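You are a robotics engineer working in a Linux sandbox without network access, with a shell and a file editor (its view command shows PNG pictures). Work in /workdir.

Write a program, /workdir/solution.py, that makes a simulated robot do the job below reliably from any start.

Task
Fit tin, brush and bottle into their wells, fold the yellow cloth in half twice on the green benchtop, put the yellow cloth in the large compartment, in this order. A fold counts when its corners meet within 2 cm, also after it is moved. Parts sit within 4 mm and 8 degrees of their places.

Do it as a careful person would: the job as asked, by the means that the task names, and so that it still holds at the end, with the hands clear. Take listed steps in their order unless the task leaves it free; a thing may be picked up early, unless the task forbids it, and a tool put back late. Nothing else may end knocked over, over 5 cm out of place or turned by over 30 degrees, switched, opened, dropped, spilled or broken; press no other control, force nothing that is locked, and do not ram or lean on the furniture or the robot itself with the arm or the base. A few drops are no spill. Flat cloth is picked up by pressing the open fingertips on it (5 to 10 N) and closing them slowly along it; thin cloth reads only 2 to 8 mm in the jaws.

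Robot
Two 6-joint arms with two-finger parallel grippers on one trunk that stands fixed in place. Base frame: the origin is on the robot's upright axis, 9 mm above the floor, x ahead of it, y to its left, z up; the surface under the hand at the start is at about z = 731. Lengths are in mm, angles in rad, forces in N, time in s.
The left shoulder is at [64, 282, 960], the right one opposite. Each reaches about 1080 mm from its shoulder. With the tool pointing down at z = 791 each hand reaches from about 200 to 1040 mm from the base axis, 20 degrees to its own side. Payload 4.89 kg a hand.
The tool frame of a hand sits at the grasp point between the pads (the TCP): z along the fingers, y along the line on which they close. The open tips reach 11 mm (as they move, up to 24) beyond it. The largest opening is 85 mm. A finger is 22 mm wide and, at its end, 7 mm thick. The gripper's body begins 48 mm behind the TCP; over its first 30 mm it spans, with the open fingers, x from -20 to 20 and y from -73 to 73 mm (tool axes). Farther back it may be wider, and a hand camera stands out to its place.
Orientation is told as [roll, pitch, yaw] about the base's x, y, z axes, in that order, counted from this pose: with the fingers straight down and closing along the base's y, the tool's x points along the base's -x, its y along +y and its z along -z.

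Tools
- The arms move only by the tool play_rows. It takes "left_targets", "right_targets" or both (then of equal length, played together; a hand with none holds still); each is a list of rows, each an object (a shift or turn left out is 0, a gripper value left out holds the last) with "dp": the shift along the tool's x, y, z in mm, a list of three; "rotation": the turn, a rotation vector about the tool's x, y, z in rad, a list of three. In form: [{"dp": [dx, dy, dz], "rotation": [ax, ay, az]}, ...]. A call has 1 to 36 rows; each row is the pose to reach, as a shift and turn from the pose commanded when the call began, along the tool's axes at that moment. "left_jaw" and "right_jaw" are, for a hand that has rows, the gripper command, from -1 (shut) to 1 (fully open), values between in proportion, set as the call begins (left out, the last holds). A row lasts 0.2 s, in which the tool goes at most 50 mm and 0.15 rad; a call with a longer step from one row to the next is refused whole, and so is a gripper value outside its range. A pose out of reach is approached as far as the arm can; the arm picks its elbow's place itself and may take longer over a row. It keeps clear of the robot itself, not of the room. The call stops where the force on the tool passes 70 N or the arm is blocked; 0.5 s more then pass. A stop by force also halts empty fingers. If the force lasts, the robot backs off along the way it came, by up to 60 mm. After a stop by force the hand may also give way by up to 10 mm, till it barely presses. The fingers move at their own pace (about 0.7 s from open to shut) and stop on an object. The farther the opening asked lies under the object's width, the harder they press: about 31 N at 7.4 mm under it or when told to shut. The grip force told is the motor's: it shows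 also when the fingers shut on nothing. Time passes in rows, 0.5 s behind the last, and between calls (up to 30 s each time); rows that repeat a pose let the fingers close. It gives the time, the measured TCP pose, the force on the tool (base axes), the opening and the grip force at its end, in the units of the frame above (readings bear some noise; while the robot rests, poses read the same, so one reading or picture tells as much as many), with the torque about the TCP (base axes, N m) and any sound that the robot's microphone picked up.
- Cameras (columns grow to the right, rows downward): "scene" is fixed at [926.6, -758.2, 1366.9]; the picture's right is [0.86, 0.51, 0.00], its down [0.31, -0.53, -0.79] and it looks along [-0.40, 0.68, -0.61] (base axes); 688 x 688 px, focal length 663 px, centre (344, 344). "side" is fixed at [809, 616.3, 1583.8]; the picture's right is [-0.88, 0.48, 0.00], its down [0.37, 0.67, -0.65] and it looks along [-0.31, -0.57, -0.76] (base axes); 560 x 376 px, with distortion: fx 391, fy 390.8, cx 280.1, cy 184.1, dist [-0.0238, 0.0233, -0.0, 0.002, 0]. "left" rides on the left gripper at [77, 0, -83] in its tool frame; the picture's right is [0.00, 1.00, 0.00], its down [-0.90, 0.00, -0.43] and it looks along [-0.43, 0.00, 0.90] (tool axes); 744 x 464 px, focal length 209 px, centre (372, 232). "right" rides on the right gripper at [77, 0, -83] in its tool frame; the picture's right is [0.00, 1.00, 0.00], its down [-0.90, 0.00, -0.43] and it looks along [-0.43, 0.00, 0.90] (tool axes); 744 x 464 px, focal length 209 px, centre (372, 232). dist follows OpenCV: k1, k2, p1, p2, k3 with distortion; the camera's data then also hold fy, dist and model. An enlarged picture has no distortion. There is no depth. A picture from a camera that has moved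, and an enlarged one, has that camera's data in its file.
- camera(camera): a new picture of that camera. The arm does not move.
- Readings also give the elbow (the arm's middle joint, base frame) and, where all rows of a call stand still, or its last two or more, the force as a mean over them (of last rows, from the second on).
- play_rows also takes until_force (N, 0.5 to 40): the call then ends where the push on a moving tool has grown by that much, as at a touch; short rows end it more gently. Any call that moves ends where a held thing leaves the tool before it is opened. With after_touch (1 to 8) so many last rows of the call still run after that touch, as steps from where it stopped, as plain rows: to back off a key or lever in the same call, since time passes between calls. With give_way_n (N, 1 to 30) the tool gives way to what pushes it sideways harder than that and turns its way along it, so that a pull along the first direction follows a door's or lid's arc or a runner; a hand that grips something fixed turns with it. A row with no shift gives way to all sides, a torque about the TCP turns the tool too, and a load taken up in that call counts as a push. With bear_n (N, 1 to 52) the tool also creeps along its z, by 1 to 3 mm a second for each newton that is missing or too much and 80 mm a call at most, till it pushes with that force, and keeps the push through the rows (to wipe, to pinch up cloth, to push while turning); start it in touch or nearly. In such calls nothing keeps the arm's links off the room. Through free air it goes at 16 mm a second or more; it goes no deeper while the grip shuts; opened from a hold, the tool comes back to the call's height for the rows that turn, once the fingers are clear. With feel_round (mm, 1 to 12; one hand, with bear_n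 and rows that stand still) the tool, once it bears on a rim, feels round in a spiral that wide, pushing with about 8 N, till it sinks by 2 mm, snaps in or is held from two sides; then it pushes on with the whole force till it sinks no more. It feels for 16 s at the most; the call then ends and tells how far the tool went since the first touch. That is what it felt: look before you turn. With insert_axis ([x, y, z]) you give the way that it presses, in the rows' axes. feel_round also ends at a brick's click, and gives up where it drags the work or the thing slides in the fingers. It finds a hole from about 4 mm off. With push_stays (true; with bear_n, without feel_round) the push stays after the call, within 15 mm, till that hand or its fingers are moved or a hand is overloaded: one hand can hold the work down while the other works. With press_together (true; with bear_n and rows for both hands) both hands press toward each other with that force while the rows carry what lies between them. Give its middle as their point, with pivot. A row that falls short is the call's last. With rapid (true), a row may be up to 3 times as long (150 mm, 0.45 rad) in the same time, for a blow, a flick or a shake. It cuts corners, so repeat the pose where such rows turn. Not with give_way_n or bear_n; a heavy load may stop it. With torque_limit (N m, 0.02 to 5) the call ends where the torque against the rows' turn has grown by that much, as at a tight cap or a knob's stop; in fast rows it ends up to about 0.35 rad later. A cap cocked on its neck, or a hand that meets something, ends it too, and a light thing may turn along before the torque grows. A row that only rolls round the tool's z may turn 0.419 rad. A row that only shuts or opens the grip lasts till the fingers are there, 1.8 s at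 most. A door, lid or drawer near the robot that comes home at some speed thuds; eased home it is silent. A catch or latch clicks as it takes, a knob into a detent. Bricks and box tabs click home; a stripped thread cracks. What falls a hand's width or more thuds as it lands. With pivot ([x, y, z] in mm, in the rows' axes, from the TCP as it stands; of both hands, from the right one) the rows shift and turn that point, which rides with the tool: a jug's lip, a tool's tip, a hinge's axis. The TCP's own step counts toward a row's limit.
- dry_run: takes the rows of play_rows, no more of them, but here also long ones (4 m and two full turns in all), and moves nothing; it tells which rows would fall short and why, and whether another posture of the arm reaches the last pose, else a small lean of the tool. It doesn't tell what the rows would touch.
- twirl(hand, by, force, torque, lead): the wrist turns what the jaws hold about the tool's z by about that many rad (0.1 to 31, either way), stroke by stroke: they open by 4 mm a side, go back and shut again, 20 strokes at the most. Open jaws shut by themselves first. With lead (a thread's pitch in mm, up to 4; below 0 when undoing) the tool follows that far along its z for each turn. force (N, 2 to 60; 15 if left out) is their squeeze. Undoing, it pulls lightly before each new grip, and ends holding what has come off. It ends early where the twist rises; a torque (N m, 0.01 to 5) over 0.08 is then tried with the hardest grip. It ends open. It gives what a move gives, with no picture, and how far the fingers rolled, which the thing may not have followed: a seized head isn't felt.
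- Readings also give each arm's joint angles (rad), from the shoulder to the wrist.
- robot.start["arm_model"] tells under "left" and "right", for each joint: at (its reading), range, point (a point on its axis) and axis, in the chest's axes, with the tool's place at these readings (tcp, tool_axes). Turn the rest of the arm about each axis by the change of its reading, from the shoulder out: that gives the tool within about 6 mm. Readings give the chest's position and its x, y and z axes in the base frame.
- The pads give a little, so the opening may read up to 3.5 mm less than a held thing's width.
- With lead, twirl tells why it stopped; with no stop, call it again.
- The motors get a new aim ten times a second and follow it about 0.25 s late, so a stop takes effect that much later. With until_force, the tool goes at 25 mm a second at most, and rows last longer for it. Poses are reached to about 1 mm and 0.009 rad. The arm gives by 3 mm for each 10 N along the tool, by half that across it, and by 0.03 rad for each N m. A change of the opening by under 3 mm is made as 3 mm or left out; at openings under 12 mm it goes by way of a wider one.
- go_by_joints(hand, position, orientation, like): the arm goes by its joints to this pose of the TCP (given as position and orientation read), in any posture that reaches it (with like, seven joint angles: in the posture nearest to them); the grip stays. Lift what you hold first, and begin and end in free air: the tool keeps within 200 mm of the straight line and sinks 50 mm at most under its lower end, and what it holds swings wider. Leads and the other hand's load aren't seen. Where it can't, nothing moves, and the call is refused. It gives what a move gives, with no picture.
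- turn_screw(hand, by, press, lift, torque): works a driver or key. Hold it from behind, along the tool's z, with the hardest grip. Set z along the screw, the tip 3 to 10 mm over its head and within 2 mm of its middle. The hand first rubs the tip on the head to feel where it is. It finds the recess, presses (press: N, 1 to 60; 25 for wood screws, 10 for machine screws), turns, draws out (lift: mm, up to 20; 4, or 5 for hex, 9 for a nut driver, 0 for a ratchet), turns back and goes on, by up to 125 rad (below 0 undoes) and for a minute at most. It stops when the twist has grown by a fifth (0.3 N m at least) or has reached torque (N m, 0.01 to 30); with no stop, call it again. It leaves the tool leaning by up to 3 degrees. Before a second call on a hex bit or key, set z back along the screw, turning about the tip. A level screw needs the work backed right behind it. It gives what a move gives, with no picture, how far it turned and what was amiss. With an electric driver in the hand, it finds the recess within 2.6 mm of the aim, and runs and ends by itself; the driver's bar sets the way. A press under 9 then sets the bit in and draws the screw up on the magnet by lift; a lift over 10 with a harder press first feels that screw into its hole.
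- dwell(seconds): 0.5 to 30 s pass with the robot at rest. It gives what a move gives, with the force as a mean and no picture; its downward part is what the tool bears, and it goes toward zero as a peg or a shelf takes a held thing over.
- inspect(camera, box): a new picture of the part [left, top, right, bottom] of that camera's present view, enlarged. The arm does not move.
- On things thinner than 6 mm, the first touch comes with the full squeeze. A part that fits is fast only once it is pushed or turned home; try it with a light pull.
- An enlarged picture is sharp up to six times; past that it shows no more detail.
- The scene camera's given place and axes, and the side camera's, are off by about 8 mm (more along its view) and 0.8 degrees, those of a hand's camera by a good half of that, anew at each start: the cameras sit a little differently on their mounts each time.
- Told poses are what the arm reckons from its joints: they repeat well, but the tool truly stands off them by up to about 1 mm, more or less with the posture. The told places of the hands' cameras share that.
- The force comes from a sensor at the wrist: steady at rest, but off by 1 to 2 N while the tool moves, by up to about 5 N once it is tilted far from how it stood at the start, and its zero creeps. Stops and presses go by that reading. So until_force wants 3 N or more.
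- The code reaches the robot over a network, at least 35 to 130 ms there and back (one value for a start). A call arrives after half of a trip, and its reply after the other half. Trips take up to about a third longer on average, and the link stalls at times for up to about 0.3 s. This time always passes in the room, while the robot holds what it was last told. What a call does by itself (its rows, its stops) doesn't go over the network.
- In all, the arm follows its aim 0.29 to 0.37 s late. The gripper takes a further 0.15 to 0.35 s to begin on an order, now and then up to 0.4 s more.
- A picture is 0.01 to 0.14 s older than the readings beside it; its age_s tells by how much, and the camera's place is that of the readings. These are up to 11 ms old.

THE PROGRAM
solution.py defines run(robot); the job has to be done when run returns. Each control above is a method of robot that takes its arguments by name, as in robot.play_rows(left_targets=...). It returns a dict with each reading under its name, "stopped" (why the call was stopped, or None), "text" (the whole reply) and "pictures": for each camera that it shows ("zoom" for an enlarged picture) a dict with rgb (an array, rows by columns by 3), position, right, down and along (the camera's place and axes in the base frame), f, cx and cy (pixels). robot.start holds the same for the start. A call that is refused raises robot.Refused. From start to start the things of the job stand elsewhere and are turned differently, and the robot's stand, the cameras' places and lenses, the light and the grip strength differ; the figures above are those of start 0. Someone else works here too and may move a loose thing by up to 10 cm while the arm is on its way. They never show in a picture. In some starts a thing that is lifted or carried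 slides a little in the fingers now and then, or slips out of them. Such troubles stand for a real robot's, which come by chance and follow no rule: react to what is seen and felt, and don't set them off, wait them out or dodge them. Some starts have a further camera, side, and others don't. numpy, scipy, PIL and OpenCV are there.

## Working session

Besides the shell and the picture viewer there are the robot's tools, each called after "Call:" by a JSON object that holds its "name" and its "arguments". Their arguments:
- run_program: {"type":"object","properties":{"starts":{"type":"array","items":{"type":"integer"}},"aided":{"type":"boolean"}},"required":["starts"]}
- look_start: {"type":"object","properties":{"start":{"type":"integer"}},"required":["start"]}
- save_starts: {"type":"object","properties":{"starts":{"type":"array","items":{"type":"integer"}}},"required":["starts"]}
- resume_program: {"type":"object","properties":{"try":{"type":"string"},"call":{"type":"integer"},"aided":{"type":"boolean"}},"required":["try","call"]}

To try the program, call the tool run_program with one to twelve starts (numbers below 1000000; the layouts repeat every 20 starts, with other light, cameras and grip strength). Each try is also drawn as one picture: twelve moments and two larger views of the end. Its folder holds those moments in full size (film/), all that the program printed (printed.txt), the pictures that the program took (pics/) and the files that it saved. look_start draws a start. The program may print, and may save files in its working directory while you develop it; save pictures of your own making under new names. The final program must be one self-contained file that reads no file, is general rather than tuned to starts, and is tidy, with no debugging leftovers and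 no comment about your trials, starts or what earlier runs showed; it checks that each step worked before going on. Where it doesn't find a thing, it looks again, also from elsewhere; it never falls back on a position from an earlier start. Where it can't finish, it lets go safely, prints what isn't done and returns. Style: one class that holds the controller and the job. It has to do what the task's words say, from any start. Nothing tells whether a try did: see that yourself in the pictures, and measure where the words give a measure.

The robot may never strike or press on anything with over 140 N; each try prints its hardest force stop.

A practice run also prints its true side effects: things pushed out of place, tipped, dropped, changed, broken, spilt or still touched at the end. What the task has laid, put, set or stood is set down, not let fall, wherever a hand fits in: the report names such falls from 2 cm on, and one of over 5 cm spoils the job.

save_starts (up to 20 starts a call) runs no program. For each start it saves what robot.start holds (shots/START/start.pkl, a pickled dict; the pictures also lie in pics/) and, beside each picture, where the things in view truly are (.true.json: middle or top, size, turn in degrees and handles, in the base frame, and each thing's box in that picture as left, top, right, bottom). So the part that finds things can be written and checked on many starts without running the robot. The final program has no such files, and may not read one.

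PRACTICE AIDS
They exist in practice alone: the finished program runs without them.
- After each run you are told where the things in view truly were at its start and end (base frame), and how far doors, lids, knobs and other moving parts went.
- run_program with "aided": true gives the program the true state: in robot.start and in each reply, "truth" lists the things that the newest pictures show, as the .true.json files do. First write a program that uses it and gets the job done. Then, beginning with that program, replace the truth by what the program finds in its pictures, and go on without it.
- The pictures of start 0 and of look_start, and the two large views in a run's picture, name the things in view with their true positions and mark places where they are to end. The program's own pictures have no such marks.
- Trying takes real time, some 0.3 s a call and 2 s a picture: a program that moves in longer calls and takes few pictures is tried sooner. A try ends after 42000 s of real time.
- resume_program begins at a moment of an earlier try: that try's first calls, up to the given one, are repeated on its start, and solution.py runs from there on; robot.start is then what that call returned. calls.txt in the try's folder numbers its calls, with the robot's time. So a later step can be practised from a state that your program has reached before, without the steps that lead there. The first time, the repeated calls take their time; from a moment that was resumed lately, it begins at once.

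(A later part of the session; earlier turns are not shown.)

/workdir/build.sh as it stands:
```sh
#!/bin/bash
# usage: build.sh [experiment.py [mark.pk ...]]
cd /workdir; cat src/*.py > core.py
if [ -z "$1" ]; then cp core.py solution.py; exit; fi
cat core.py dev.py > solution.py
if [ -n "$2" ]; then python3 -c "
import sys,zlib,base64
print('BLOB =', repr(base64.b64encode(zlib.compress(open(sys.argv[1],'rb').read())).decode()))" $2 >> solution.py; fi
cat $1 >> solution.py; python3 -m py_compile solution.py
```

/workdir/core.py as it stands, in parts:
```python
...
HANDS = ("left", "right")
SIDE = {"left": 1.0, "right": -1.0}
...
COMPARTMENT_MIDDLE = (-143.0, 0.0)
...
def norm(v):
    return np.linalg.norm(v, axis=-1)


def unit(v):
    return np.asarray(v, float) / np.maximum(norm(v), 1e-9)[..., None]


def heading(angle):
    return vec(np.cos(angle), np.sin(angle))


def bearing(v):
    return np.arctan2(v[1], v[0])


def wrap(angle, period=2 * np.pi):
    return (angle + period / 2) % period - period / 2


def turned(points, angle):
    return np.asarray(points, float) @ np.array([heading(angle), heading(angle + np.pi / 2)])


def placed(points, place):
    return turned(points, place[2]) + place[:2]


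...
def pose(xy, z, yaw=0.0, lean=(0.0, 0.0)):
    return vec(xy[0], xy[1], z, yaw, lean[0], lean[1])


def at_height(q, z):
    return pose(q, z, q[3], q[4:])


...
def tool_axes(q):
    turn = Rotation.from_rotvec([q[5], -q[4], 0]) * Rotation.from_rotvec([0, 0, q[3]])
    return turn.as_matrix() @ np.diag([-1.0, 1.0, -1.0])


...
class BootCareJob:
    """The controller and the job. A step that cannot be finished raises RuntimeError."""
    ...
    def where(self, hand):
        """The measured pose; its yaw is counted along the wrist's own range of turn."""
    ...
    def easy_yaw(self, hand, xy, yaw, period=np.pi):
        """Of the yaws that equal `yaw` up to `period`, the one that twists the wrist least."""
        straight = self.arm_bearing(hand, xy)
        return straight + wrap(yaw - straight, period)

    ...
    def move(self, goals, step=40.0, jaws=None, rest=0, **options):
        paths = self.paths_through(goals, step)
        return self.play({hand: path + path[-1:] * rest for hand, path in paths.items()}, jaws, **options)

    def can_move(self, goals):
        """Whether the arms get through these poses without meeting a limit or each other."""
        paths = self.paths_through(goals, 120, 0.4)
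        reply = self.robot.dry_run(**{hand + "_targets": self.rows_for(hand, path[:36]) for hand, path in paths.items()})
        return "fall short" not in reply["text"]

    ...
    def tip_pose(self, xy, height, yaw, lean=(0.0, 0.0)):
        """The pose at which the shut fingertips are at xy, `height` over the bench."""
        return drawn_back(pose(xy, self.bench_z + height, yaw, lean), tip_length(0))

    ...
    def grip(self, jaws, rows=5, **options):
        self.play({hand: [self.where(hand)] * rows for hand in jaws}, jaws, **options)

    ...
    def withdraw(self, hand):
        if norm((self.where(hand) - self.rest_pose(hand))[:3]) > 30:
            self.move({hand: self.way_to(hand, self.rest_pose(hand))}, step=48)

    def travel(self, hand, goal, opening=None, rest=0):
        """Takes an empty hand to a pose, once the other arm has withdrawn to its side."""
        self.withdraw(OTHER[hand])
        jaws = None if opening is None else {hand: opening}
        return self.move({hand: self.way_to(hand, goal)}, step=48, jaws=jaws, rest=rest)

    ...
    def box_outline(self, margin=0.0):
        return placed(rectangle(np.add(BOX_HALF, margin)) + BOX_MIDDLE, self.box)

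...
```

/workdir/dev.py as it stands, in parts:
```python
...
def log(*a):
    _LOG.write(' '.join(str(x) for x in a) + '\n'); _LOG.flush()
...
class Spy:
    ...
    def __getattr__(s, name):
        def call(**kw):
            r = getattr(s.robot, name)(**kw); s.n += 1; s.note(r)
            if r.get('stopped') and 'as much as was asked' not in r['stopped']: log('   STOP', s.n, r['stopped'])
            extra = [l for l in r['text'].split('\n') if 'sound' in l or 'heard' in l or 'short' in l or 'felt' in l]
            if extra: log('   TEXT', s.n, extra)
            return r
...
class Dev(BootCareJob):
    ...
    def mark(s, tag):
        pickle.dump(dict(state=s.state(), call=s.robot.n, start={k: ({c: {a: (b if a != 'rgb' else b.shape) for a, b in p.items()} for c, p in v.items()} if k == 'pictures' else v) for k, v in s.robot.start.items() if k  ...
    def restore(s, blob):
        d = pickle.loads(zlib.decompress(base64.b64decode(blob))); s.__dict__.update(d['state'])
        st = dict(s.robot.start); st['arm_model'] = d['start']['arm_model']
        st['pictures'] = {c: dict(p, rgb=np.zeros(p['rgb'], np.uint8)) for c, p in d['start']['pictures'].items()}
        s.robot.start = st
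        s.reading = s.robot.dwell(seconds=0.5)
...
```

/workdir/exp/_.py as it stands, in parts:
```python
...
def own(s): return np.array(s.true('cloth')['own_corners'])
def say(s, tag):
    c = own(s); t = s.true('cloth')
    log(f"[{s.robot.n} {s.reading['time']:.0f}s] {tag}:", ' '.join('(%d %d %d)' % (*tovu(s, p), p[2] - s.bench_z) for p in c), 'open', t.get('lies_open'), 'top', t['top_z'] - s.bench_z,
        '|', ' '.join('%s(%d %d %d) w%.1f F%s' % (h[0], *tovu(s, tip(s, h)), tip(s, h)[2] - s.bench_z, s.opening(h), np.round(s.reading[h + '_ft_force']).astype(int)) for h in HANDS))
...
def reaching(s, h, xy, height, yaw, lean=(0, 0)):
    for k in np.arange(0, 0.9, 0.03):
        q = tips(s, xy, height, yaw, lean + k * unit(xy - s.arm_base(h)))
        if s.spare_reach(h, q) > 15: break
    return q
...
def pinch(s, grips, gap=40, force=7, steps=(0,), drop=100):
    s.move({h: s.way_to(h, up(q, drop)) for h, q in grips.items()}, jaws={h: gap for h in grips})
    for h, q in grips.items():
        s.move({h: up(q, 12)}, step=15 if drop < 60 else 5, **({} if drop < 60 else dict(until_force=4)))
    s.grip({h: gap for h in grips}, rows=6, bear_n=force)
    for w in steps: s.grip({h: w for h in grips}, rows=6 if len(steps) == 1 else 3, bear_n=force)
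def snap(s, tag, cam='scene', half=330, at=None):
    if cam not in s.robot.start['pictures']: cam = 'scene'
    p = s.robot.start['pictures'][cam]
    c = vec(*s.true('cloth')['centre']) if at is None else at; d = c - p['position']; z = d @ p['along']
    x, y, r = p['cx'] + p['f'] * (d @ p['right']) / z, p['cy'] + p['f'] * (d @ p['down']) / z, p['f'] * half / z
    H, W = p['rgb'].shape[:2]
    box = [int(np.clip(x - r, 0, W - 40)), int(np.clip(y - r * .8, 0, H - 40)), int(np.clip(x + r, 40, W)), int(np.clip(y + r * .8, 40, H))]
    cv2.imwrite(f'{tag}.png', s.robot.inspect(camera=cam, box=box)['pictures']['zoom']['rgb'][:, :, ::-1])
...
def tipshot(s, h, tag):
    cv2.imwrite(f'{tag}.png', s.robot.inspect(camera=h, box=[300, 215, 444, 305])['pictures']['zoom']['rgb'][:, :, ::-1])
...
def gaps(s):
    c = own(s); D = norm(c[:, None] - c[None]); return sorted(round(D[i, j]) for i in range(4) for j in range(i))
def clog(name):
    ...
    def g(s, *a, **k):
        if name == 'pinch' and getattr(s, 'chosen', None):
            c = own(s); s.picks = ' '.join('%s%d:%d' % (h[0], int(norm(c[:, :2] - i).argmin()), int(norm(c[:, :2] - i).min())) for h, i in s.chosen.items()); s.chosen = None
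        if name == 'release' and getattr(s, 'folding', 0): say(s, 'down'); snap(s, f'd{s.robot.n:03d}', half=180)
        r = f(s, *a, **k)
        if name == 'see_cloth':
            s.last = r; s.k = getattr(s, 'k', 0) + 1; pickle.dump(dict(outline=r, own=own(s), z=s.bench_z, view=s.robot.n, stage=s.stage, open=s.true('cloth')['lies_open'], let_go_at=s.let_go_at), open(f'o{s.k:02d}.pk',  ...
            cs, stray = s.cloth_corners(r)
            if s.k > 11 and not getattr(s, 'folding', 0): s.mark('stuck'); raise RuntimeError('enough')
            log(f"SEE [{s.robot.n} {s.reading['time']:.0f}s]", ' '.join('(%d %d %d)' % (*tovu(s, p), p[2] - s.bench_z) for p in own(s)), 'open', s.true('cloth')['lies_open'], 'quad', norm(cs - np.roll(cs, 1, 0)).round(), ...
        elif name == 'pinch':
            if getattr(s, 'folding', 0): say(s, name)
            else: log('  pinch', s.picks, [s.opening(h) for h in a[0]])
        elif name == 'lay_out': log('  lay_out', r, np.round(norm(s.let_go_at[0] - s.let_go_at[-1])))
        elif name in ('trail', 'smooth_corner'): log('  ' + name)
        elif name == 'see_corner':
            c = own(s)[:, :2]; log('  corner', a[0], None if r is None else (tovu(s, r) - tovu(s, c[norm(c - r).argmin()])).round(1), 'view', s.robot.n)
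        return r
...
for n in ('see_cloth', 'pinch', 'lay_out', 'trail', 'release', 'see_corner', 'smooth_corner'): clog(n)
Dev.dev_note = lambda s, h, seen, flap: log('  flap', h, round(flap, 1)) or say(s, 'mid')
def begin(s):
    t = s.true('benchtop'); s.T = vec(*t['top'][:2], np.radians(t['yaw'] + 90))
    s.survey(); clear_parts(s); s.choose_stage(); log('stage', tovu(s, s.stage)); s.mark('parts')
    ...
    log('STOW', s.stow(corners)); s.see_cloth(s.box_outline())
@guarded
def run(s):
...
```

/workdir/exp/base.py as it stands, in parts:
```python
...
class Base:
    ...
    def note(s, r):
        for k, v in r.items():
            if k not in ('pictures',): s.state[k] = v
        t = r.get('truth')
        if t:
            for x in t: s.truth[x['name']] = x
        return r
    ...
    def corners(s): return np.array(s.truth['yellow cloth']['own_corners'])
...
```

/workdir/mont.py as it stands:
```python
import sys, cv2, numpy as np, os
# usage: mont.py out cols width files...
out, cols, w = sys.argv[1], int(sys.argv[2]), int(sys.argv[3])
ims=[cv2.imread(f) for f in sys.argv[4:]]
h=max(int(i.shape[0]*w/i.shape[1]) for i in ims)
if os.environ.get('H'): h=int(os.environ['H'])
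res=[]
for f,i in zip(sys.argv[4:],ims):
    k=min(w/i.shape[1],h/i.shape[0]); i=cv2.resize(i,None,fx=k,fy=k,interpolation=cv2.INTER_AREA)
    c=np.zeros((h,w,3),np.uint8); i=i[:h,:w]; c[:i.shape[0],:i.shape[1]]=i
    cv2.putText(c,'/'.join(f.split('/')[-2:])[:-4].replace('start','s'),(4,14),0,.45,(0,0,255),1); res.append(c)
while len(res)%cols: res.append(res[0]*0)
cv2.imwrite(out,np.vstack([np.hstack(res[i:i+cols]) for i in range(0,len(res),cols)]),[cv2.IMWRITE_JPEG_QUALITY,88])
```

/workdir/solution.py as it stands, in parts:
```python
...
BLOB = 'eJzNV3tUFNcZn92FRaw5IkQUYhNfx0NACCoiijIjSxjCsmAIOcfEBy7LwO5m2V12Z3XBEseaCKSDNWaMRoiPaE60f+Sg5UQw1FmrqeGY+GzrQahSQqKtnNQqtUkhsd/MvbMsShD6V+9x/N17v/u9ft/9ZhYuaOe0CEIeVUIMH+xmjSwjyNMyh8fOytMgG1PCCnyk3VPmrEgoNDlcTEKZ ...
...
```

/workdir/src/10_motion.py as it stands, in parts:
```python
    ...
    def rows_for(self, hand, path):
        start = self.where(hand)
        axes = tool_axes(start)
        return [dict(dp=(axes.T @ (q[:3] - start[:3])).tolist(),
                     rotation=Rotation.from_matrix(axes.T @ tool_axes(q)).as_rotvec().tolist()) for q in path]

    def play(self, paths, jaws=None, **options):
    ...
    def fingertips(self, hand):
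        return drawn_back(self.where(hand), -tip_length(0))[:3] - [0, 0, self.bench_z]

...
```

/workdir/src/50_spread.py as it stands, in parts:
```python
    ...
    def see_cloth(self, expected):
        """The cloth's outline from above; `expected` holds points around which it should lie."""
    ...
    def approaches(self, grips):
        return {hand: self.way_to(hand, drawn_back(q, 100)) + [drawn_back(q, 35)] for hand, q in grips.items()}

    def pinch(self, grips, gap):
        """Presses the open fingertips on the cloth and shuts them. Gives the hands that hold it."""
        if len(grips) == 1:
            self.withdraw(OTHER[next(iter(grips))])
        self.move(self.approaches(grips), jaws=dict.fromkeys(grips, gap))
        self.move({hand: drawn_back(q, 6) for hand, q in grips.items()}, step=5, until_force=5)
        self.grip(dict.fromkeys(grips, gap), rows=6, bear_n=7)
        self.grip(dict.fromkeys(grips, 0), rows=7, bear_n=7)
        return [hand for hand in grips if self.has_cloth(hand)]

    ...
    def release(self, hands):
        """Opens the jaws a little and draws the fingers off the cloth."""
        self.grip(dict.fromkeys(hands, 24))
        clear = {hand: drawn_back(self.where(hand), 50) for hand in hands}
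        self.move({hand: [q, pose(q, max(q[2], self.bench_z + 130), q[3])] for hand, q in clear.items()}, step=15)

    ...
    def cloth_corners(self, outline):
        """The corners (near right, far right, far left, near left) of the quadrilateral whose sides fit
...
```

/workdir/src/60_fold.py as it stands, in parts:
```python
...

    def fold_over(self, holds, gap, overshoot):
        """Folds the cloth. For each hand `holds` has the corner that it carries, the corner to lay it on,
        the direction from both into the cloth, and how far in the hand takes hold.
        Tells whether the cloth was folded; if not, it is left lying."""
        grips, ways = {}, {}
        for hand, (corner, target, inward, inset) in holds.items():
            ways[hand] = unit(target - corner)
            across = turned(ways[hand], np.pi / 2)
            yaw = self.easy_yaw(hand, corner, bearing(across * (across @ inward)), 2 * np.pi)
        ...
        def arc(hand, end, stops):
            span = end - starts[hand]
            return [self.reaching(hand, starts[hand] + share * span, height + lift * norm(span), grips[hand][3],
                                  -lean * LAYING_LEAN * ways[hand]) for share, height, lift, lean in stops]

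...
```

```bash
cd /workdir; cut -c1-200 runs/020_start0/log.txt
```

```text
SEE [4 418s] (-326 -110 0) (-30 -83 2) (-41 196 2) (-311 190 12) open 0.95 quad [316. 310. 302. 305.] stray 34 [ 7. 34. 19. 13.] 
  smooth_corner
  smooth_corner
  smooth_corner
SEE [20 476s] (-270 -159 0) (21 -141 0) (46 142 7) (-253 136 12) open 0.98 quad [309. 307. 313. 312.] stray 33 [ 4. 33.  5. 14.] 
  smooth_corner
  smooth_corner
SEE [32 517s] (-217 -211 0) (74 -199 0) (105 84 7) (-194 85 12) open 0.97 quad [310. 308. 313. 312.] stray 34 [ 4. 34.  4. 14.] 
  pinch l2:36 r1:25 [2.3, 2.3]
  lay_out True 241.0
SEE [47 561s] (-20 -126 2) (-318 -99 8) (-319 192 8) (-14 179 6) open 0.97 quad [309. 305. 314. 310.] stray 19 [19.  3.  9.  1.] 
  smooth_corner
  smooth_corner
SEE [56 585s] (-25 -130 2) (-327 -108 0) (-322 189 8) (-15 176 7) open 0.98 quad [312. 309. 313. 309.] stray 20 [20.  3.  5.  1.] 
  smooth_corner
SEE [62 600s] (-62 -165 2) (-363 -141 -3) (-358 156 8) (-53 141 7) open 0.98 quad [313. 287. 311. 304.] stray 12 [12.  2.  6.  1.] 
  pinch l2:7 r1:11 [2.0, 2.3]
  lay_out True 284.0
SEE [77 646s] (-28 -148 2) (-298 -101 0) (-311 194 0) (-2 159 6) open 0.98 quad [311. 305. 312. 316.] stray 29 [29.  2.  6.  3.] 
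  smooth_corner
SEE [86 672s] (-64 -178 2) (-346 -126 0) (-349 162 0) (-41 129 6) open 0.99 quad [315. 287. 312. 318.] stray 13 [13.  2.  6.  5.] 
  pinch l2:3 r3:0 [1.6, 2.3]
  lay_out True 275.0
SEE [101 718s] (-6 -123 0) (-16 177 21) (-305 189 10) (-308 -103 9) open 0.99 quad [315. 315. 307. 310.] stray 15 [15.  4. 14.  7.] 
  smooth_corner
  smooth_corner
SEE [110 742s] (-6 -123 0) (-5 187 8) (-305 189 10) (-317 -111 6) open 1.0 quad [314. 315. 308. 310.] stray 8 [5. 3. 8. 7.] 
MARK flat call 110
  corner left [10.5  2.9] view 112
  corner right [2.8 2. ] view 113
[117 757s] pinch: (-1 -120 2) (-16 175 14) (-282 199 9) (-297 -103 6) open 0.92 top 15.799999999999955 | l(-8 144 0) w2.3 F[ 0 -2  8] r(-14 -73 1) w2.3 F[-1 -1  6]
  corner left [-3.4  7.3] view 119
  flap left 30.3
[119 761s] mid: (-173 -120 103) (-181 180 109) (-282 199 9) (-297 -103 6) open 0.52 top 115.79999999999995 | l(-172 149 100) w2.3 F[ 1 -1  0] r(-180 -71 102) w2.3 F[0 0 2]
  corner right [-2.3 -5.3] view 120
  flap right 29.8
[120 761s] mid: (-173 -120 103) (-181 180 109) (-282 199 9) (-297 -103 6) open 0.52 top 115.79999999999995 | l(-172 149 100) w2.3 F[ 1 -1  0] r(-180 -71 102) w2.3 F[0 0 2]
[121 764s] down: (-265 -112 22) (-266 191 15) (-284 198 9) (-297 -103 6) open 0.51 top 27.799999999999955 | l(-256 159 17) w2.3 F[-1 -4  2] r(-267 -63 17) w2.3 F[0 4 1]
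FOLD1 True
SEE [128 780s] (-293 -108 18) (-278 194 5) (-285 198 9) (-299 -103 1) open 0.51 quad [314. 156. 314. 152.] stray 5 [3. 4. 3. 5.] [9, 19, 299, 302, 304, 307]
MARK once call 128
  corner left [-1.  -4.7] view 130
[134 793s] pinch: (-251 -115 35) (-275 175 5) (-283 179 9) (-279 -109 14) open 0.47 top 35.799999999999955 | l(-233 -100 1) w2.3 F[1 2 7] r(-459 -675 254) w24.5 F[0 0 1]
  corner left [-2.4  8.2] view 136
  flap left 29.1
[136 797s] mid: (-270 40 127) (-275 175 5) (-283 179 9) (-281 41 98) open 0.3 top 127.79999999999995 | l(-226 66 102) w2.3 F[ 1 -1  0] r(-459 -675 254) w24.5 F[ 0 -1  1]
[137 800s] down: (-267 151 52) (-274 178 5) (-283 180 9) (-283 144 24) open 0.28 top 52.799999999999955 | l(-222 151 17) w2.3 F[ 0 -1 -2] r(-459 -675 254) w24.5 F[0 0 2]
FOLD2 True
SEE [143 808s] (-277 185 14) (-274 178 5) (-283 180 9) (-281 144 23) open 0.27 quad [174. 160. 156. 153.] stray 5 [5. 3. 1. 5.] [9, 10, 12, 38, 39, 42]
MARK twice call 143
[148 830s] pinch: (-279 163 11) (-275 167 5) (-284 169 8) (-283 123 19) open 0.26 top 31.799999999999955 | l(-363 739 254) w85.1 F[0 0 0] r(-217 32 3) w3.6 F[-1 -2  7]
[149 837s] down: (-265 -262 15) (-259 -236 8) (-268 -235 11) (-266 -300 17) open 0.27 top 44.799999999999955 | l(-363 740 254) w85.1 F[1 0 1] r(-194 -388 17) w3.2 F[0 0 1]
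STOW True
SEE [155 846s] (-265 -262 15) (-259 -236 8) (-268 -235 11) (-266 -300 17) open 0.28 quad [193. 162. 174. 157.] stray 7 [7. 4. 2. 5.] [9, 27, 27, 38, 65, 65]
END 846.4 real 990.9091703891754 cpu 4.046353995
```

```bash
cd /workdir; R=runs/020_start0; ls $R/d*.png; H=300 python3 mont.py view/m.jpg 4 400 $R/v020.png $R/v047.png $R/v077.png $R/v110.png $R/v112.png $R/v119.png $R/d121.png $R/v128.png $R/v136.png $R/d137.png $R/v143.png $R/v155.png
```

```text
runs/020_start0/d121.png
runs/020_start0/d137.png
runs/020_start0/d149.png
```

View /workdir/view/m.jpg

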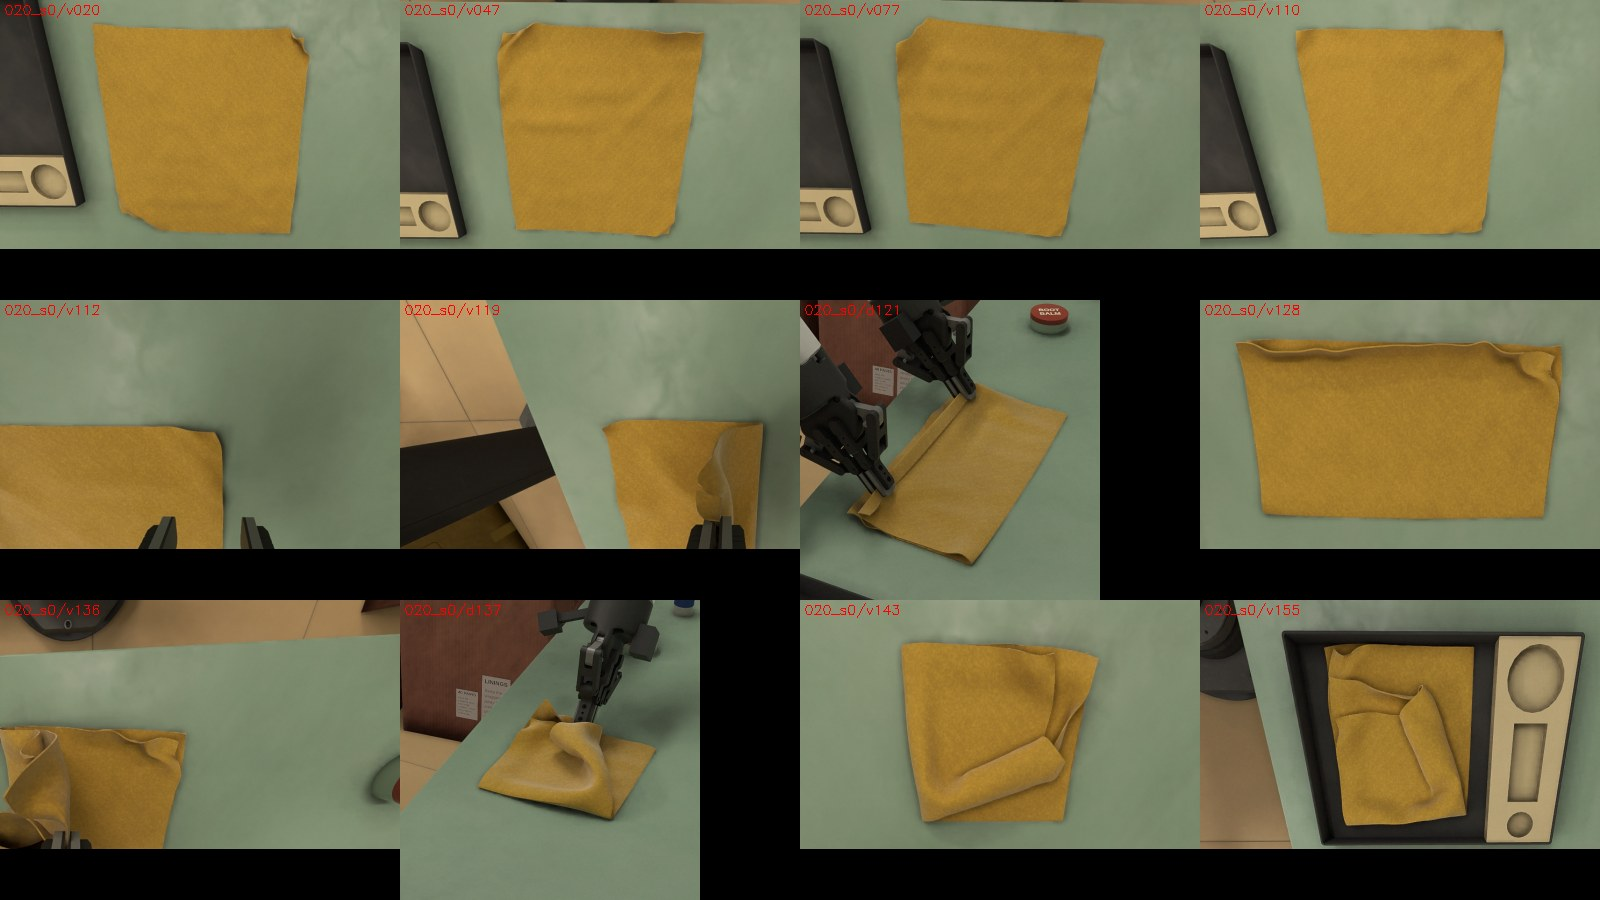

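```bash
cd /workdir; python3 - <<'E'
f='src/50_spread.py'; t=open(f).read()
def rep(a,b):
    global t
    assert a in t, a
    t=t.replace(a,b)
rep('''    def pinch(self, grips, gap):
        """Presses the open fingertips on the cloth and shuts them. Gives the hands that hold it."""
''','''    def pinch(self, grips, gap, inward=None, force=7):
        """Presses the open fingertips on the cloth and shuts them. With `inward`, the hands follow
        that way, so that the fingers on the cloth stay put. Gives the hands that hold it."""
''')
rep('''        self.grip(dict.fromkeys(grips, gap), rows=6, bear_n=7)
        self.grip(dict.fromkeys(grips, 0), rows=7, bear_n=7)
''','''        self.grip(dict.fromkeys(grips, gap), rows=6, bear_n=force)
        for opening in () if inward is None else np.linspace(gap, 0, 6)[1:]:
            self.move({hand: self.where(hand) + pose(inward * gap / 10, 0) for hand in grips},
                      jaws=dict.fromkeys(grips, opening), rest=1, bear_n=force)
        self.grip(dict.fromkeys(grips, 0), rows=7 if inward is None else 3, bear_n=force)
''')
open(f,'w').write(t)
f='src/60_fold.py'; t=open(f).read()
a=t.index("    def fold_over")
t=t[:a]+'''    def fold_over(self, carried, targets, insets=(18, 18), gap=40, depth=31, low=5, overshoot=0, force=7, lean=0.0, spread=(0.5, 0.5), apex=0.42):
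        """Lays two corners of the cloth, one in each hand, on their targets. Tells whether the cloth
        was folded; if not, it is left lying."""
        way = unit((targets - carried).sum(axis=0))
        across = turned(way, np.pi / 2)
        across *= np.sign(across @ (carried[1] - carried[0]))
        inwards = (across, -across)

        def holding(share, height, splay, end_lean=0.0):
            poses = {}
            for hand, corner, target, inward, inset, part in zip(HANDS, carried, targets, inwards, insets, spread):
                xy = corner + inset * inward + depth * way + share * (target - corner - (2 * depth + overshoot) * way)
                yaw = self.easy_yaw(hand, (corner + target) / 2, bearing(inward), 2 * np.pi)
                poses[hand] = self.reaching(hand, xy, height, yaw, splay * part * inward - end_lean * way)
            return poses

        for hand in HANDS:
            self.withdraw(hand)
        span = norm(targets - carried).mean() - 2 * depth
        stops = ((0.03, 25, 0), (0.3, 0.85 * apex * span, 0), (0.5, apex * span, 0), (0.7, 0.75 * apex * span, lean / 2), (0.9, 35, lean), (1, low, lean))
        for splay in np.arange(0, 0.9, 0.1):
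            grips = {hand: q - pose(way * gap / 2, 0) for hand, q in holding(0, 0, splay).items()}
            arcs = {hand: [holding(share, height, splay, l)[hand] for share, height, l in stops] for hand in HANDS}
            if self.can_move({hand: path + arcs[hand] for hand, path in self.approaches(grips).items()}):
                break
        self.dev_note("splay", splay)
        if len(self.pinch(grips, gap, way, force)) < 2:
            self.release(HANDS)
            return False
        self.move(arcs, step=15, rest=1)
        self.dev_note("down", 0)
        self.grip(dict.fromkeys(HANDS, 20))
        self.move({hand: [arc[-1] + pose((depth + 15) * way, 0), arc[-1] + pose((depth + 20) * way, 30)] for hand, arc in arcs.items()}, step=6)
        self.move({hand: at_height(self.where(hand), self.bench_z + 130) for hand in HANDS})
        return True

    def fold_first(self, corners, **k):
        """Lays the far hem on the near one."""
        return self.fold_over(corners[[2, 1]], corners[[3, 0]], **k)

    def fold_second(self, corners, **k):
        """Lays the strip's right end on its left one."""
        return self.fold_over(corners[[1, 0]], corners[[2, 3]], **{**dict(low=9, insets=(15, 18), spread=(1, 0)), **k})

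    def stow(self, corners, gap=50, depth=39):
        """Takes the folded cloth by its spine and draws it over the rim into the large compartment."""
        spine, leftward = (corners[0] + corners[1]) / 2, unit(corners[2] + corners[3] - corners[0] - corners[1])
        yaw = self.easy_yaw("right", spine, bearing(leftward) + np.pi / 2)
        if not self.pinch({"right": self.reaching("right", spine + (depth - gap / 2) * leftward, 0, yaw)}, gap, leftward):
            self.release(["right"])
            return False
        middle, inward = placed(COMPARTMENT_MIDDLE, self.box), heading(self.box[2] - np.pi / 2)
        turn = wrap(bearing(-inward) - bearing(leftward))
        self.move({"right": [self.tip_pose(spine, 25, yaw)] + [
            self.tip_pose(middle + along * inward, height, yaw + turn)
            for along, height in ((-150, 48), (-40, 48), (10, 30), (90 - depth, 18))]}, step=15, rest=1)
        self.release(["right"])
        return True
'''
open(f,'w').write(t)
f='exp/s2.py'; t=open(f).read()
a=t.index("Dev.dev_note"); b=t.index("def begin")
t=t[:a]+'''def note(s, tag, x):
    if tag != 'down': return log('  ', tag, x)
    say(s, 'down'); snap(s, f'd{s.robot.n:03d}', half=180)
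    for h in HANDS: tipshot(s, h, f't{s.robot.n:03d}')
Dev.dev_note = note
'''+t[b:]
rep("            if getattr(s, 'folding', 0): say(s, name)\n","            if getattr(s, 'folding', 0): say(s, name); [tipshot(s, h, f't{s.robot.n:03d}') for h in a[0]]\n")
rep("if name == 'release' and getattr(s, 'folding', 0): say(s, 'down'); snap","if name == 'release' and getattr(s, 'folding', 0): snap")
a=t.index("@guarded")
open('exp/s2.py','w').write(t[:a])
open('exp/f2.py','w').write('''import os
RUN = int(os.path.basename(os.getcwd())[:3]) if os.path.basename(os.getcwd())[:3].isdigit() else None
V = {21: dict(), 22: dict(gap=56, depth=47), 23: dict(gap=48, depth=55), 24: dict(gap=40, depth=31, insets=(12, 40), spread=(0.7, 0.3))}
@guarded
def run(s):
    s.restore(BLOB); log(os.getcwd(), V.get(RUN))
    s.fold_second(s.corners, **V.get(RUN, {})); corners, _ = s.cloth_corners(s.see_cloth(s.corners)); s.corners = corners; s.mark('twice')
    s.stow(corners); s.see_cloth(s.box_outline())
''')
E
cat exp/cl.py exp/s2.py exp/f2.py > exp/_.py; ./build.sh exp/_.py runs/020_start0/mark_once.pk; sed -n 277p runs/020_start0/calls.txt
```

```text
277 780.5 s inspect
```

Call:
{"name": "resume_program", "arguments": {"try": "020_start0", "call": 277, "aided": true}}

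```text
start 0: the program ran to its end; ended at 871 s after 50 calls; force stops 0; side effects: none; picture: runs/021_start0/film.png
truly, at the start (base frame, mm): red balm tin middle [557.0, 405.0, 743.0], turned 30.0 degrees; boot brush middle [581.0, 296.0, 745.0], turned 75.0 degrees; small oil bottle middle [532.0, 163.0, 764.0], turned -27.0 degrees; yellow cloth middle [764.0, 230.0, 752.0], its own corners [[713.0, 371.0, 736.0], [737.0, 219.0, 731.0], [889.0, 146.0, 731.0], [675.0, 188.0, 731.0]], 28% lying open; green benchtop top [816.0, -4.0, 731.0], turned -86.0 degrees; large compartment top [644.0, -351.0, 735.0], turned -86.0 degrees; black care box middle [684.0, -348.0, 746.0], turned -86.0 degrees
truly, at the end (base frame, mm): red balm tin middle [557.0, 405.0, 743.0], turned 30.0 degrees; boot brush middle [476.0, 543.0, 745.0], turned 35.0 degrees; small oil bottle middle [576.0, 549.0, 764.0], turned 20.0 degrees; yellow cloth middle [638.0, -242.0, 745.0], its own corners [[571.0, -417.0, 737.0], [604.0, -126.0, 734.0], [629.0, -64.0, 741.0], [579.0, -232.0, 750.0]], 48% lying open; green benchtop top [816.0, -4.0, 731.0], turned -86.0 degrees; large compartment top [644.0, -351.0, 735.0], turned -86.0 degrees; black care box middle [684.0, -348.0, 746.0], turned -86.0 degrees
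```

```bash
cd /workdir; cut -c1-200 runs/021_start0/log.txt; R=runs/021_start0; H=250 python3 mont.py view/m.jpg 4 400 $R/t*.png $R/d*.png $(ls $R/v*.png)
```

```text
/workdir/runs/021_start0 {}
   TEXT 3 ['left hand would fall short: row 10, 11, 12, 13, 14, 15, 16, 17, 18, 19, 20 (row 10: joint 6 at its end (1 is at the shoulder); short by 18.0 mm and 1.257 rad; another posture of the arm re
   TEXT 4 ['left hand would fall short: row 10, 11, 12, 13, 14, 15, 16, 17, 18, 19, 20 (row 10: joint 6 at its end (1 is at the shoulder); short by 18.0 mm and 1.239 rad; another posture of the arm re
   TEXT 5 ['left hand would fall short: row 10, 11, 12, 13, 14, 15, 16, 17, 18, 19, 20 (row 10: joint 6 at its end (1 is at the shoulder); short by 17.0 mm and 1.239 rad; another posture of the arm re
   TEXT 6 ['left hand would fall short: row 11, 12, 13, 14, 15, 16, 17, 18, 19, 20, 21 (row 11: joint 6 at its end (1 is at the shoulder); short by 16.0 mm and 1.187 rad; another posture of the arm re
   TEXT 7 ['left hand would fall short: row 11, 12, 13, 14, 15, 16, 17, 18, 19, 20, 21 (row 11: joint 6 at its end (1 is at the shoulder); short by 15.0 mm and 1.187 rad; another posture of the arm re
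   TEXT 8 ['left hand would fall short: row 11, 12, 13, 14, 15, 16, 17, 18, 19, 20, 21 (row 11: joint 6 at its end (1 is at the shoulder); short by 15.0 mm and 1.169 rad; another posture of the arm re
   TEXT 9 ['left hand would fall short: row 11, 12, 13, 14, 15, 16, 17, 18, 19, 20, 21 (row 11: joint 6 at its end (1 is at the shoulder); short by 15.0 mm and 1.152 rad; another posture of the arm re
   TEXT 10 ['left hand would fall short: row 11, 12, 13, 14, 15, 16, 17, 18, 19, 20, 21 (row 11: joint 6 at its end (1 is at the shoulder); short by 15.0 mm and 1.117 rad; another posture of the arm r
   TEXT 11 ['left hand would fall short: row 11, 12, 13, 14, 15, 16, 17, 18, 19, 20, 21 (row 11: joint 6 at its end (1 is at the shoulder); short by 14.0 mm and 1.082 rad; another posture of the arm r
   splay 0.8
   TEXT 13 ['left hand out of reach, approached as far as the arm can: row 1 (row 1: joint 3 at its end (1 is at the shoulder); short by 10.0 mm and 0.052 rad)']
[21 814s] pinch: (-293 -78 14) (-277 192 5) (-284 197 9) (-290 -79 0) open 0.48 top 17.799999999999955 | l(-156 -79 6) w0.0 F[2 1 6] r(-279 -79 3) w2.9 F[ 1 -2  8]
SEE [30 829s] (-298 -93 17) (-277 192 5) (-284 197 9) (-291 -95 1) open 0.5 quad [303. 157. 313. 153.] stray 10 [ 1. 10.  4.  4.] [10, 18, 287, 289, 291, 293]
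MARK twice call 30
[40 851s] pinch: (-286 -94 22) (-277 192 5) (-284 197 9) (-282 -90 1) open 0.46 top 26.799999999999955 | l(-362 740 255) w85.1 F[1 0 0] r(-219 -67 2) w9.5 F[-1 -2  7]
SEE [50 871s] (-273 -394 5) (-219 -106 2) (-190 -46 9) (-252 -210 18) open 0.48 quad [334. 186. 324. 149.] stray 90  [67, 110, 176, 186, 293, 358]
END 870.7 real 210.80529189109802 cpu 1.659447755
```

View /workdir/view/m.jpg

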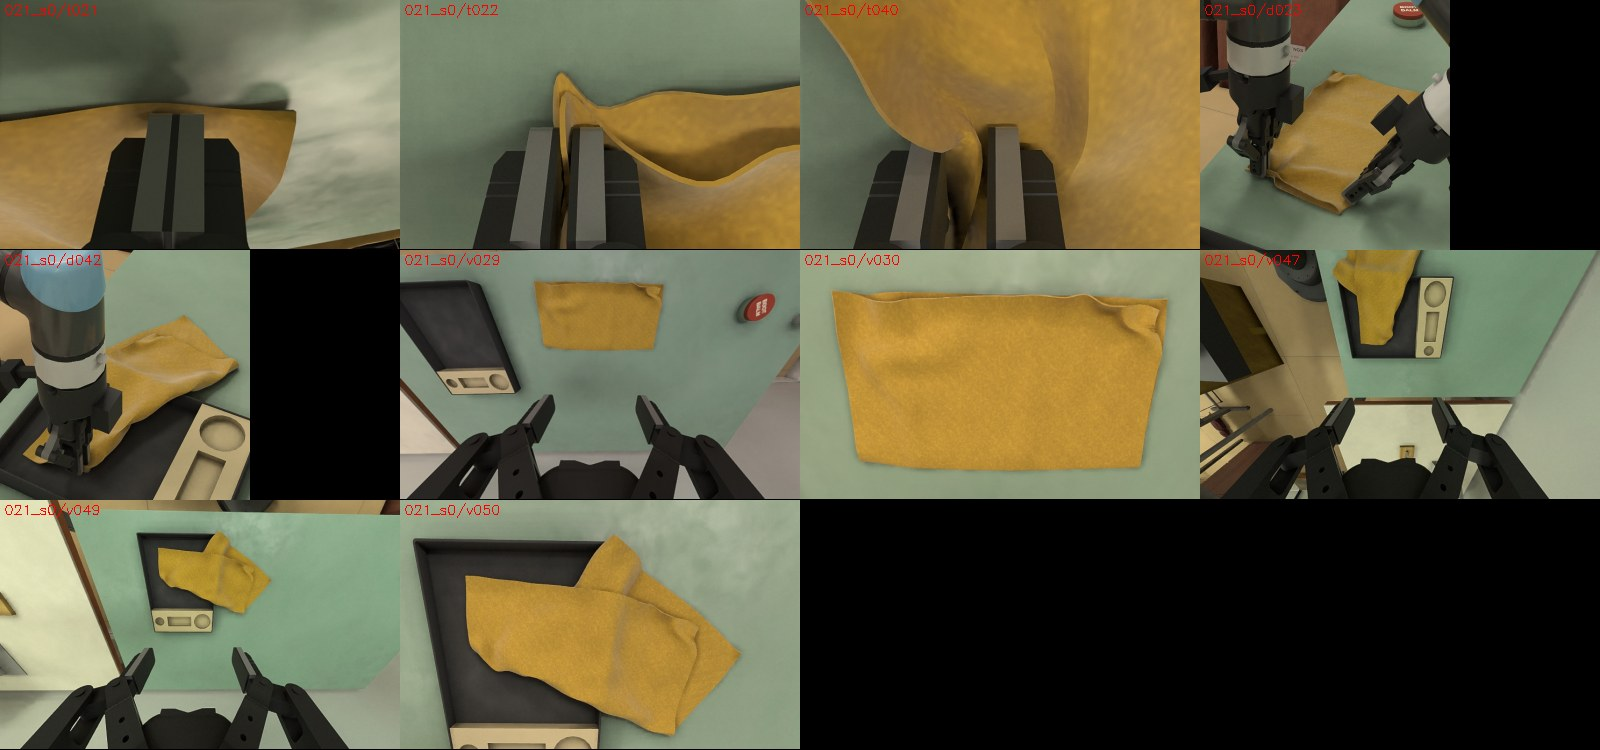

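```bash
cd /workdir; python3 - <<'E'
f='src/10_motion.py'; t=open(f).read()
def rep(a,b):
    global t
    assert a in t, a
    t=t.replace(a,b)
rep('''        start = self.where(hand)
        axes = tool_axes(start)
        return [dict(dp=(axes.T @ (q[:3] - start[:3])).tolist(),
                     rotation=Rotation.from_matrix(axes.T @ tool_axes(q)).as_rotvec().tolist()) for q in path]
''','''        start, rows, turn = self.where(hand), [], np.zeros(3)
        axes = tool_axes(start)
        for q in path:
            short = Rotation.from_matrix(axes.T @ tool_axes(q)).as_rotvec()
            turn = min(short, short - 2 * np.pi * unit(short), key=lambda way: norm(way - turn))
            rows.append(dict(dp=(axes.T @ (q[:3] - start[:3])).tolist(), rotation=turn.tolist()))
        return rows
''')
open(f,'w').write(t)
f='dev.py'; t=open(f).read()
rep("log('   TEXT', s.n, extra)","log('   TEXT', s.n, [l[:10] + l[l.find('('):][:75] if '(' in l else l for l in extra])")
open(f,'w').write(t)
open('exp/f3.py','w').write('''
@guarded
def run(s):
    s.restore(BLOB); s.folding = 0; s.picks = ''
    for i, (lean, stat, gap, depth, inset) in enumerate(((0.06, 1, 40, 31, 18), (0.06, 0, 40, 31, 18), (0.13, 1, 40, 31, 18), (0.13, 0, 40, 31, 18), (0.05, 1, 56, 47, 18), (0.05, 0, 56, 47, 18), (0, 1, 50, 62, 18), (0, 0, 50, 62, 18))):
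        for h, pair, other in (('right', [0, 3], [1, 2]), ('left', [1, 2], [0, 3])):
            c = own(s); way = unit((c[other].mean(0) - c[pair].mean(0))[:2]); n = turned(way, -SIDE[h] * -np.pi / 2); n *= np.sign(n @ heading(s.T[2]))
            p = (c[pair, :2] @ way).min() * way + (c[pair, :2] @ n).max() * n - 2 * way + inset * n
            yaw = s.easy_yaw(h, p, bearing(n), 2 * np.pi); rel = lambda: ' '.join('(%d %d %d)' % ((x[:2] - p) @ way, (x[:2] - p) @ n, x[2] - s.bench_z) for x in own(s)[pair])
            before = rel()
            BootCareJob.pinch(s, {h: s.tip_pose(p + (depth - gap / 2) * way, 0, yaw, lean * way)}, gap, way if stat else None); w = s.opening(h); z = s.fingertips(h)[2]; at = s.fingertips(h)[:2]
            s.move({h: s.tip_pose(at + 25 * way, 70, yaw)}, step=15, rest=2); tipshot(s, h, f't{i}{h[0]}'); w2 = s.opening(h); hang = (own(s)[pair, 2] - s.bench_z - s.fingertips(h)[2]).round()
            s.move({h: s.tip_pose(p + depth * way, 5, yaw)}, step=8, rest=1); s.grip({h: 20}); s.move({h: [s.tip_pose(p - 15 * way, 5, yaw), s.tip_pose(p - 20 * way, 35, yaw)]}, step=6)
            log(i, h, (lean, stat, gap, depth), 'before', before, 'w', w, w2, 'z %.1f' % z, 'hang', hang, 'after', rel(), 'far end', ((own(s)[other, :2] - c[other, :2]) @ way).round())
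''')
E
cat exp/cl.py exp/s2.py exp/f3.py > exp/_.py; ./build.sh exp/_.py runs/020_start0/mark_once.pk
```

```text
(no output)
```

Call:
{"name": "resume_program", "arguments": {"try": "020_start0", "call": 277, "aided": true}}

```text
start 0: the program ran to its end; ended at 1263 s after 201 calls; force stops 0; side effects: care cloth on the floor; picture: runs/022_start0/film.png
truly, at the start (base frame, mm): red balm tin middle [557.0, 405.0, 743.0], turned 30.0 degrees; boot brush middle [581.0, 296.0, 745.0], turned 75.0 degrees; small oil bottle middle [532.0, 163.0, 764.0], turned -27.0 degrees; yellow cloth middle [764.0, 230.0, 752.0], its own corners [[713.0, 371.0, 736.0], [737.0, 219.0, 731.0], [889.0, 146.0, 731.0], [675.0, 188.0, 731.0]], 28% lying open; green benchtop top [816.0, -4.0, 731.0], turned -86.0 degrees; large compartment top [644.0, -351.0, 735.0], turned -86.0 degrees; black care box middle [684.0, -348.0, 746.0], turned -86.0 degrees
truly, at the end (base frame, mm): red balm tin middle [557.0, 405.0, 743.0], turned 30.0 degrees; boot brush middle [476.0, 543.0, 745.0], turned 35.0 degrees; small oil bottle middle [576.0, 549.0, 764.0], turned 20.0 degrees; yellow cloth middle [437.0, 172.0, 4.0], its own corners [[504.0, 182.0, -9.0], [329.0, 191.0, -9.0], [444.0, 312.0, 5.0], [530.0, 173.0, 6.0]], 27% lying open; green benchtop top [816.0, -4.0, 731.0], turned -86.0 degrees; large compartment top [644.0, -351.0, 735.0], turned -86.0 degrees
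```

```bash
cd /workdir; R=runs/022_start0; cut -c1-200 $R/log.txt; H=200 python3 mont.py view/m.jpg 4 320 $R/t*.png
```

```text
0 right (0.06, 1, 40, 31) before (2 -18 18) (7 -24 1) w 2.9 2.9 z 2.4 hang [17.  1.] after (4 -30 16) (10 -30 0) far end [-1. -1.]
0 left (0.06, 1, 40, 31) before (4 -17 5) (1 -26 9) w 3.2 3.2 z 2.4 hang [21. 17.] after (-24 -9 6) (-28 -26 11) far end [-29. -28.]
1 right (0.06, 0, 40, 31) before (1 -18 16) (7 -18 0) w 2.9 2.9 z 2.6 hang [29. -0.] after (-9 -31 15) (-10 -30 0) far end [-22. -22.]
1 left (0.06, 0, 40, 31) before (6 -17 5) (1 -30 9) w 2.9 2.3 z 1.8 hang [18. 14.] after (-8 -32 12) (-5 -26 10) far end [-12. -11.]
2 right (0.13, 1, 40, 31) before (3 -19 14) (1 -17 0) w 8.5 2.9 z 1.7 hang [19.  2.] after (1 -28 14) (3 -25 0) far end [0. 1.]
2 left (0.13, 1, 40, 31) before (1 -23 12) (4 -17 10) w 3.2 3.2 z 1.1 hang [22. 14.] after (-9 -28 33) (1 -30 8) far end [-2.  0.]
3 right (0.13, 0, 40, 31) before (2 -23 15) (2 -17 0) w 2.9 2.3 z 1.8 hang [15.  0.] after (-3 -32 13) (2 -22 0) far end [-3.  1.]
3 left (0.13, 0, 40, 31) before (1 -17 12) (9 -18 8) w 2.0 1.6 z 2.0 hang [ 20. -61.] after (2 -16 7) (2 -27 5) far end [-6. -3.]
4 right (0.05, 1, 56, 47) before (2 -26 10) (5 -18 -4) w 10.8 4.3 z 2.4 hang [20.  0.] after (-37 -21 4) (-24 -21 -9) far end [-46. -46.]
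4 left (0.05, 1, 56, 47) before (2 -17 7) (1 -28 5) w 3.6 3.6 z 1.6 hang [31. 10.] after (-27 4 62) (-46 -26 1) far end [-54. -41.]
5 right (0.05, 0, 56, 47) before (2 -31 -24) (3 -18 -33) w 4.9 4.9 z 1.6 hang [ -3. -35.] after (-40 -14 -58) (-26 15 -50) far end [-30. -41.]
5 left (0.05, 0, 56, 47) before (3 -30 -9) (1 -17 -28) w 3.2 3.2 z 1.6 hang [32.  1.] after (-22 -31 49) (-33 -40 42) far end [-353. -348.]
6 right (0, 1, 50, 62) before (23 -66 -250) (2 -18 -246) w 0.0 0.0 z 0.0 hang [-808. -793.] after (31 42 -740) (32 69 -725) far end [  29. -114.]
   STOP 171 stopped in row 2 (left hand): the held thing left the tool; the commanded pose is now the measured one
6 left (0, 1, 50, 62) before (1 -179 -740) (42 -18 -726) w 0.0 0.0 z -0.7 hang [-808. -794.] after (1 -179 -740) (42 -18 -726) far end [0. 0.]
7 right (0, 0, 50, 62) before (29 -22 -740) (2 -18 -725) w 0.0 0.0 z 0.0 hang [-808. -792.] after (29 -22 -740) (2 -18 -725) far end [0. 0.]
7 left (0, 0, 50, 62) before (1 -179 -740) (42 -18 -726) w 0.0 0.0 z -0.7 hang [-809. -795.] after (1 -179 -740) (42 -18 -726) far end [0. 0.]
END 1263.4 real 976.9365787506104 cpu 1.788766755
```

View /workdir/view/m.jpg

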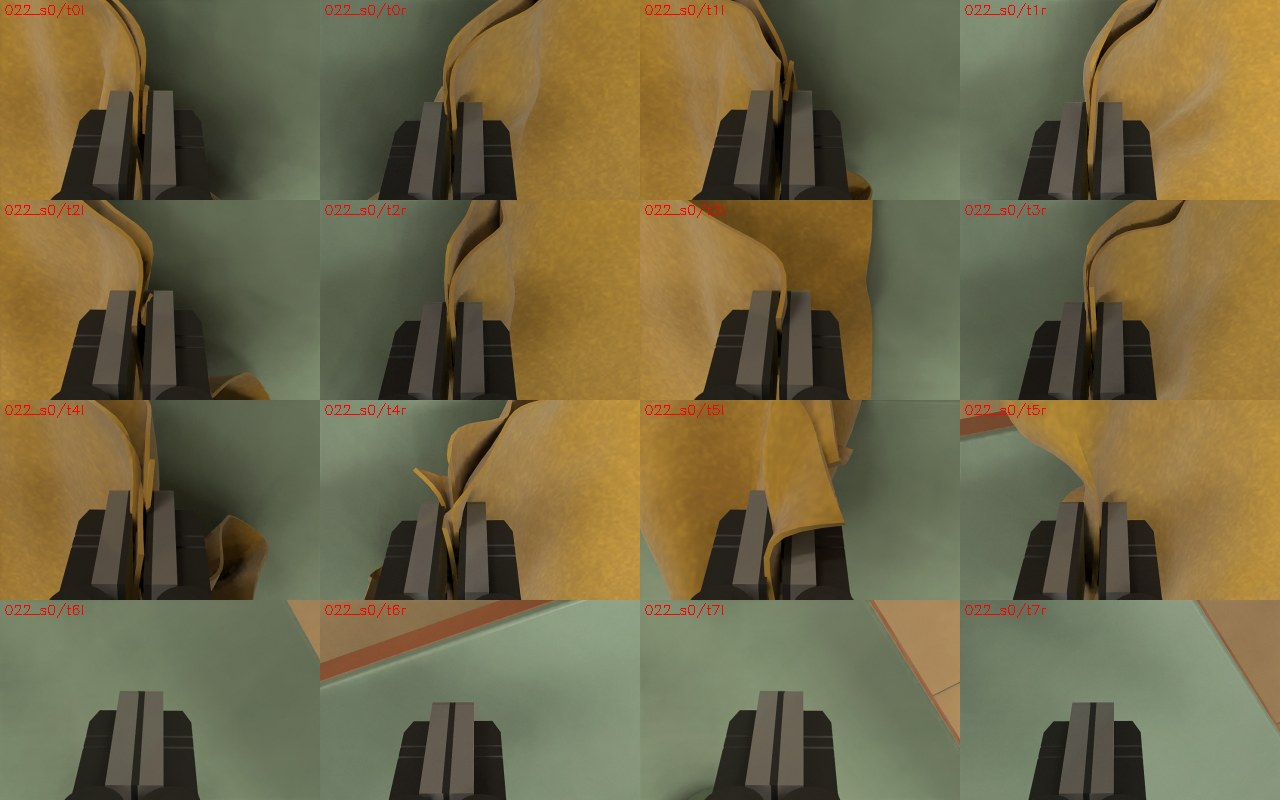

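```bash
cd /workdir; python3 - <<'E'
f='src/60_fold.py'; t=open(f).read()
def rep(a,b):
    global t
    assert a in t, a
    t=t.replace(a,b)
rep("apex=0.42):","apex=0.42, tilt=0.03, sweep=True):")
rep("holding(0, 0, splay).items()","holding(0, 0, splay, -tilt).items()")
rep('''        self.grip(dict.fromkeys(HANDS, 20))
''','''        if not sweep:
            self.release(HANDS)
            return True
        self.grip(dict.fromkeys(HANDS, 20))
''')
rep("dict(low=9, insets","dict(tilt=0.08, low=9, insets")
rep("* leftward, 0, yaw)}, gap, leftward)","* leftward, 0, yaw, 0.12 * leftward)}, gap, leftward)")
open(f,'w').write(t)
open('exp/f2.py','w').write('''import os
RUN = int(os.path.basename(os.getcwd())[:3])
V = {23: dict(low=14), 24: dict(low=15, lean=0.45, sweep=False), 25: dict(low=14, insets=(12, 38))}
def dpat(s, h, corner, out, force, rows):
    yaw = s.easy_yaw(h, corner, bearing(out) + np.pi / 2)
    s.travel(h, s.tip_pose(corner - 40 * out, 30, yaw), 0)
    s.move({h: [s.tip_pose(corner - 30 * out, 20, yaw), s.tip_pose(corner - 10 * out, 10, yaw)]}, step=5)
    s.grip({h: 0}, rows=rows, bear_n=force); say(s, 'pressed'); s.move({h: s.tip_pose(corner - 10 * out, 50, yaw)}, step=10, rest=3); say(s, f'patted {force} {rows}')
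@guarded
def run(s):
    s.restore(BLOB); log(V.get(RUN))
    if RUN == 25:
        for force, rows in ((5, 5), (5, 30), (25, 8), (25, 30)): dpat(s, 'right', s.corners[0] + 8 * heading(s.T[2] + np.pi / 2), -heading(s.T[2]), force, rows)
    s.fold_second(s.corners, **V.get(RUN, {})); corners, _ = s.cloth_corners(s.see_cloth(s.corners)); s.corners = corners; s.mark('twice')
    dpat(s, 'left', corners[3], unit(corners[3] - corners[1]), 15, 15); log(gaps(s))
    s.stow(corners); s.see_cloth(s.box_outline())
''')
E
cat exp/cl.py exp/s2.py exp/f2.py > exp/_.py; ./build.sh exp/_.py runs/020_start0/mark_once.pk
```

```text
(no output)
```

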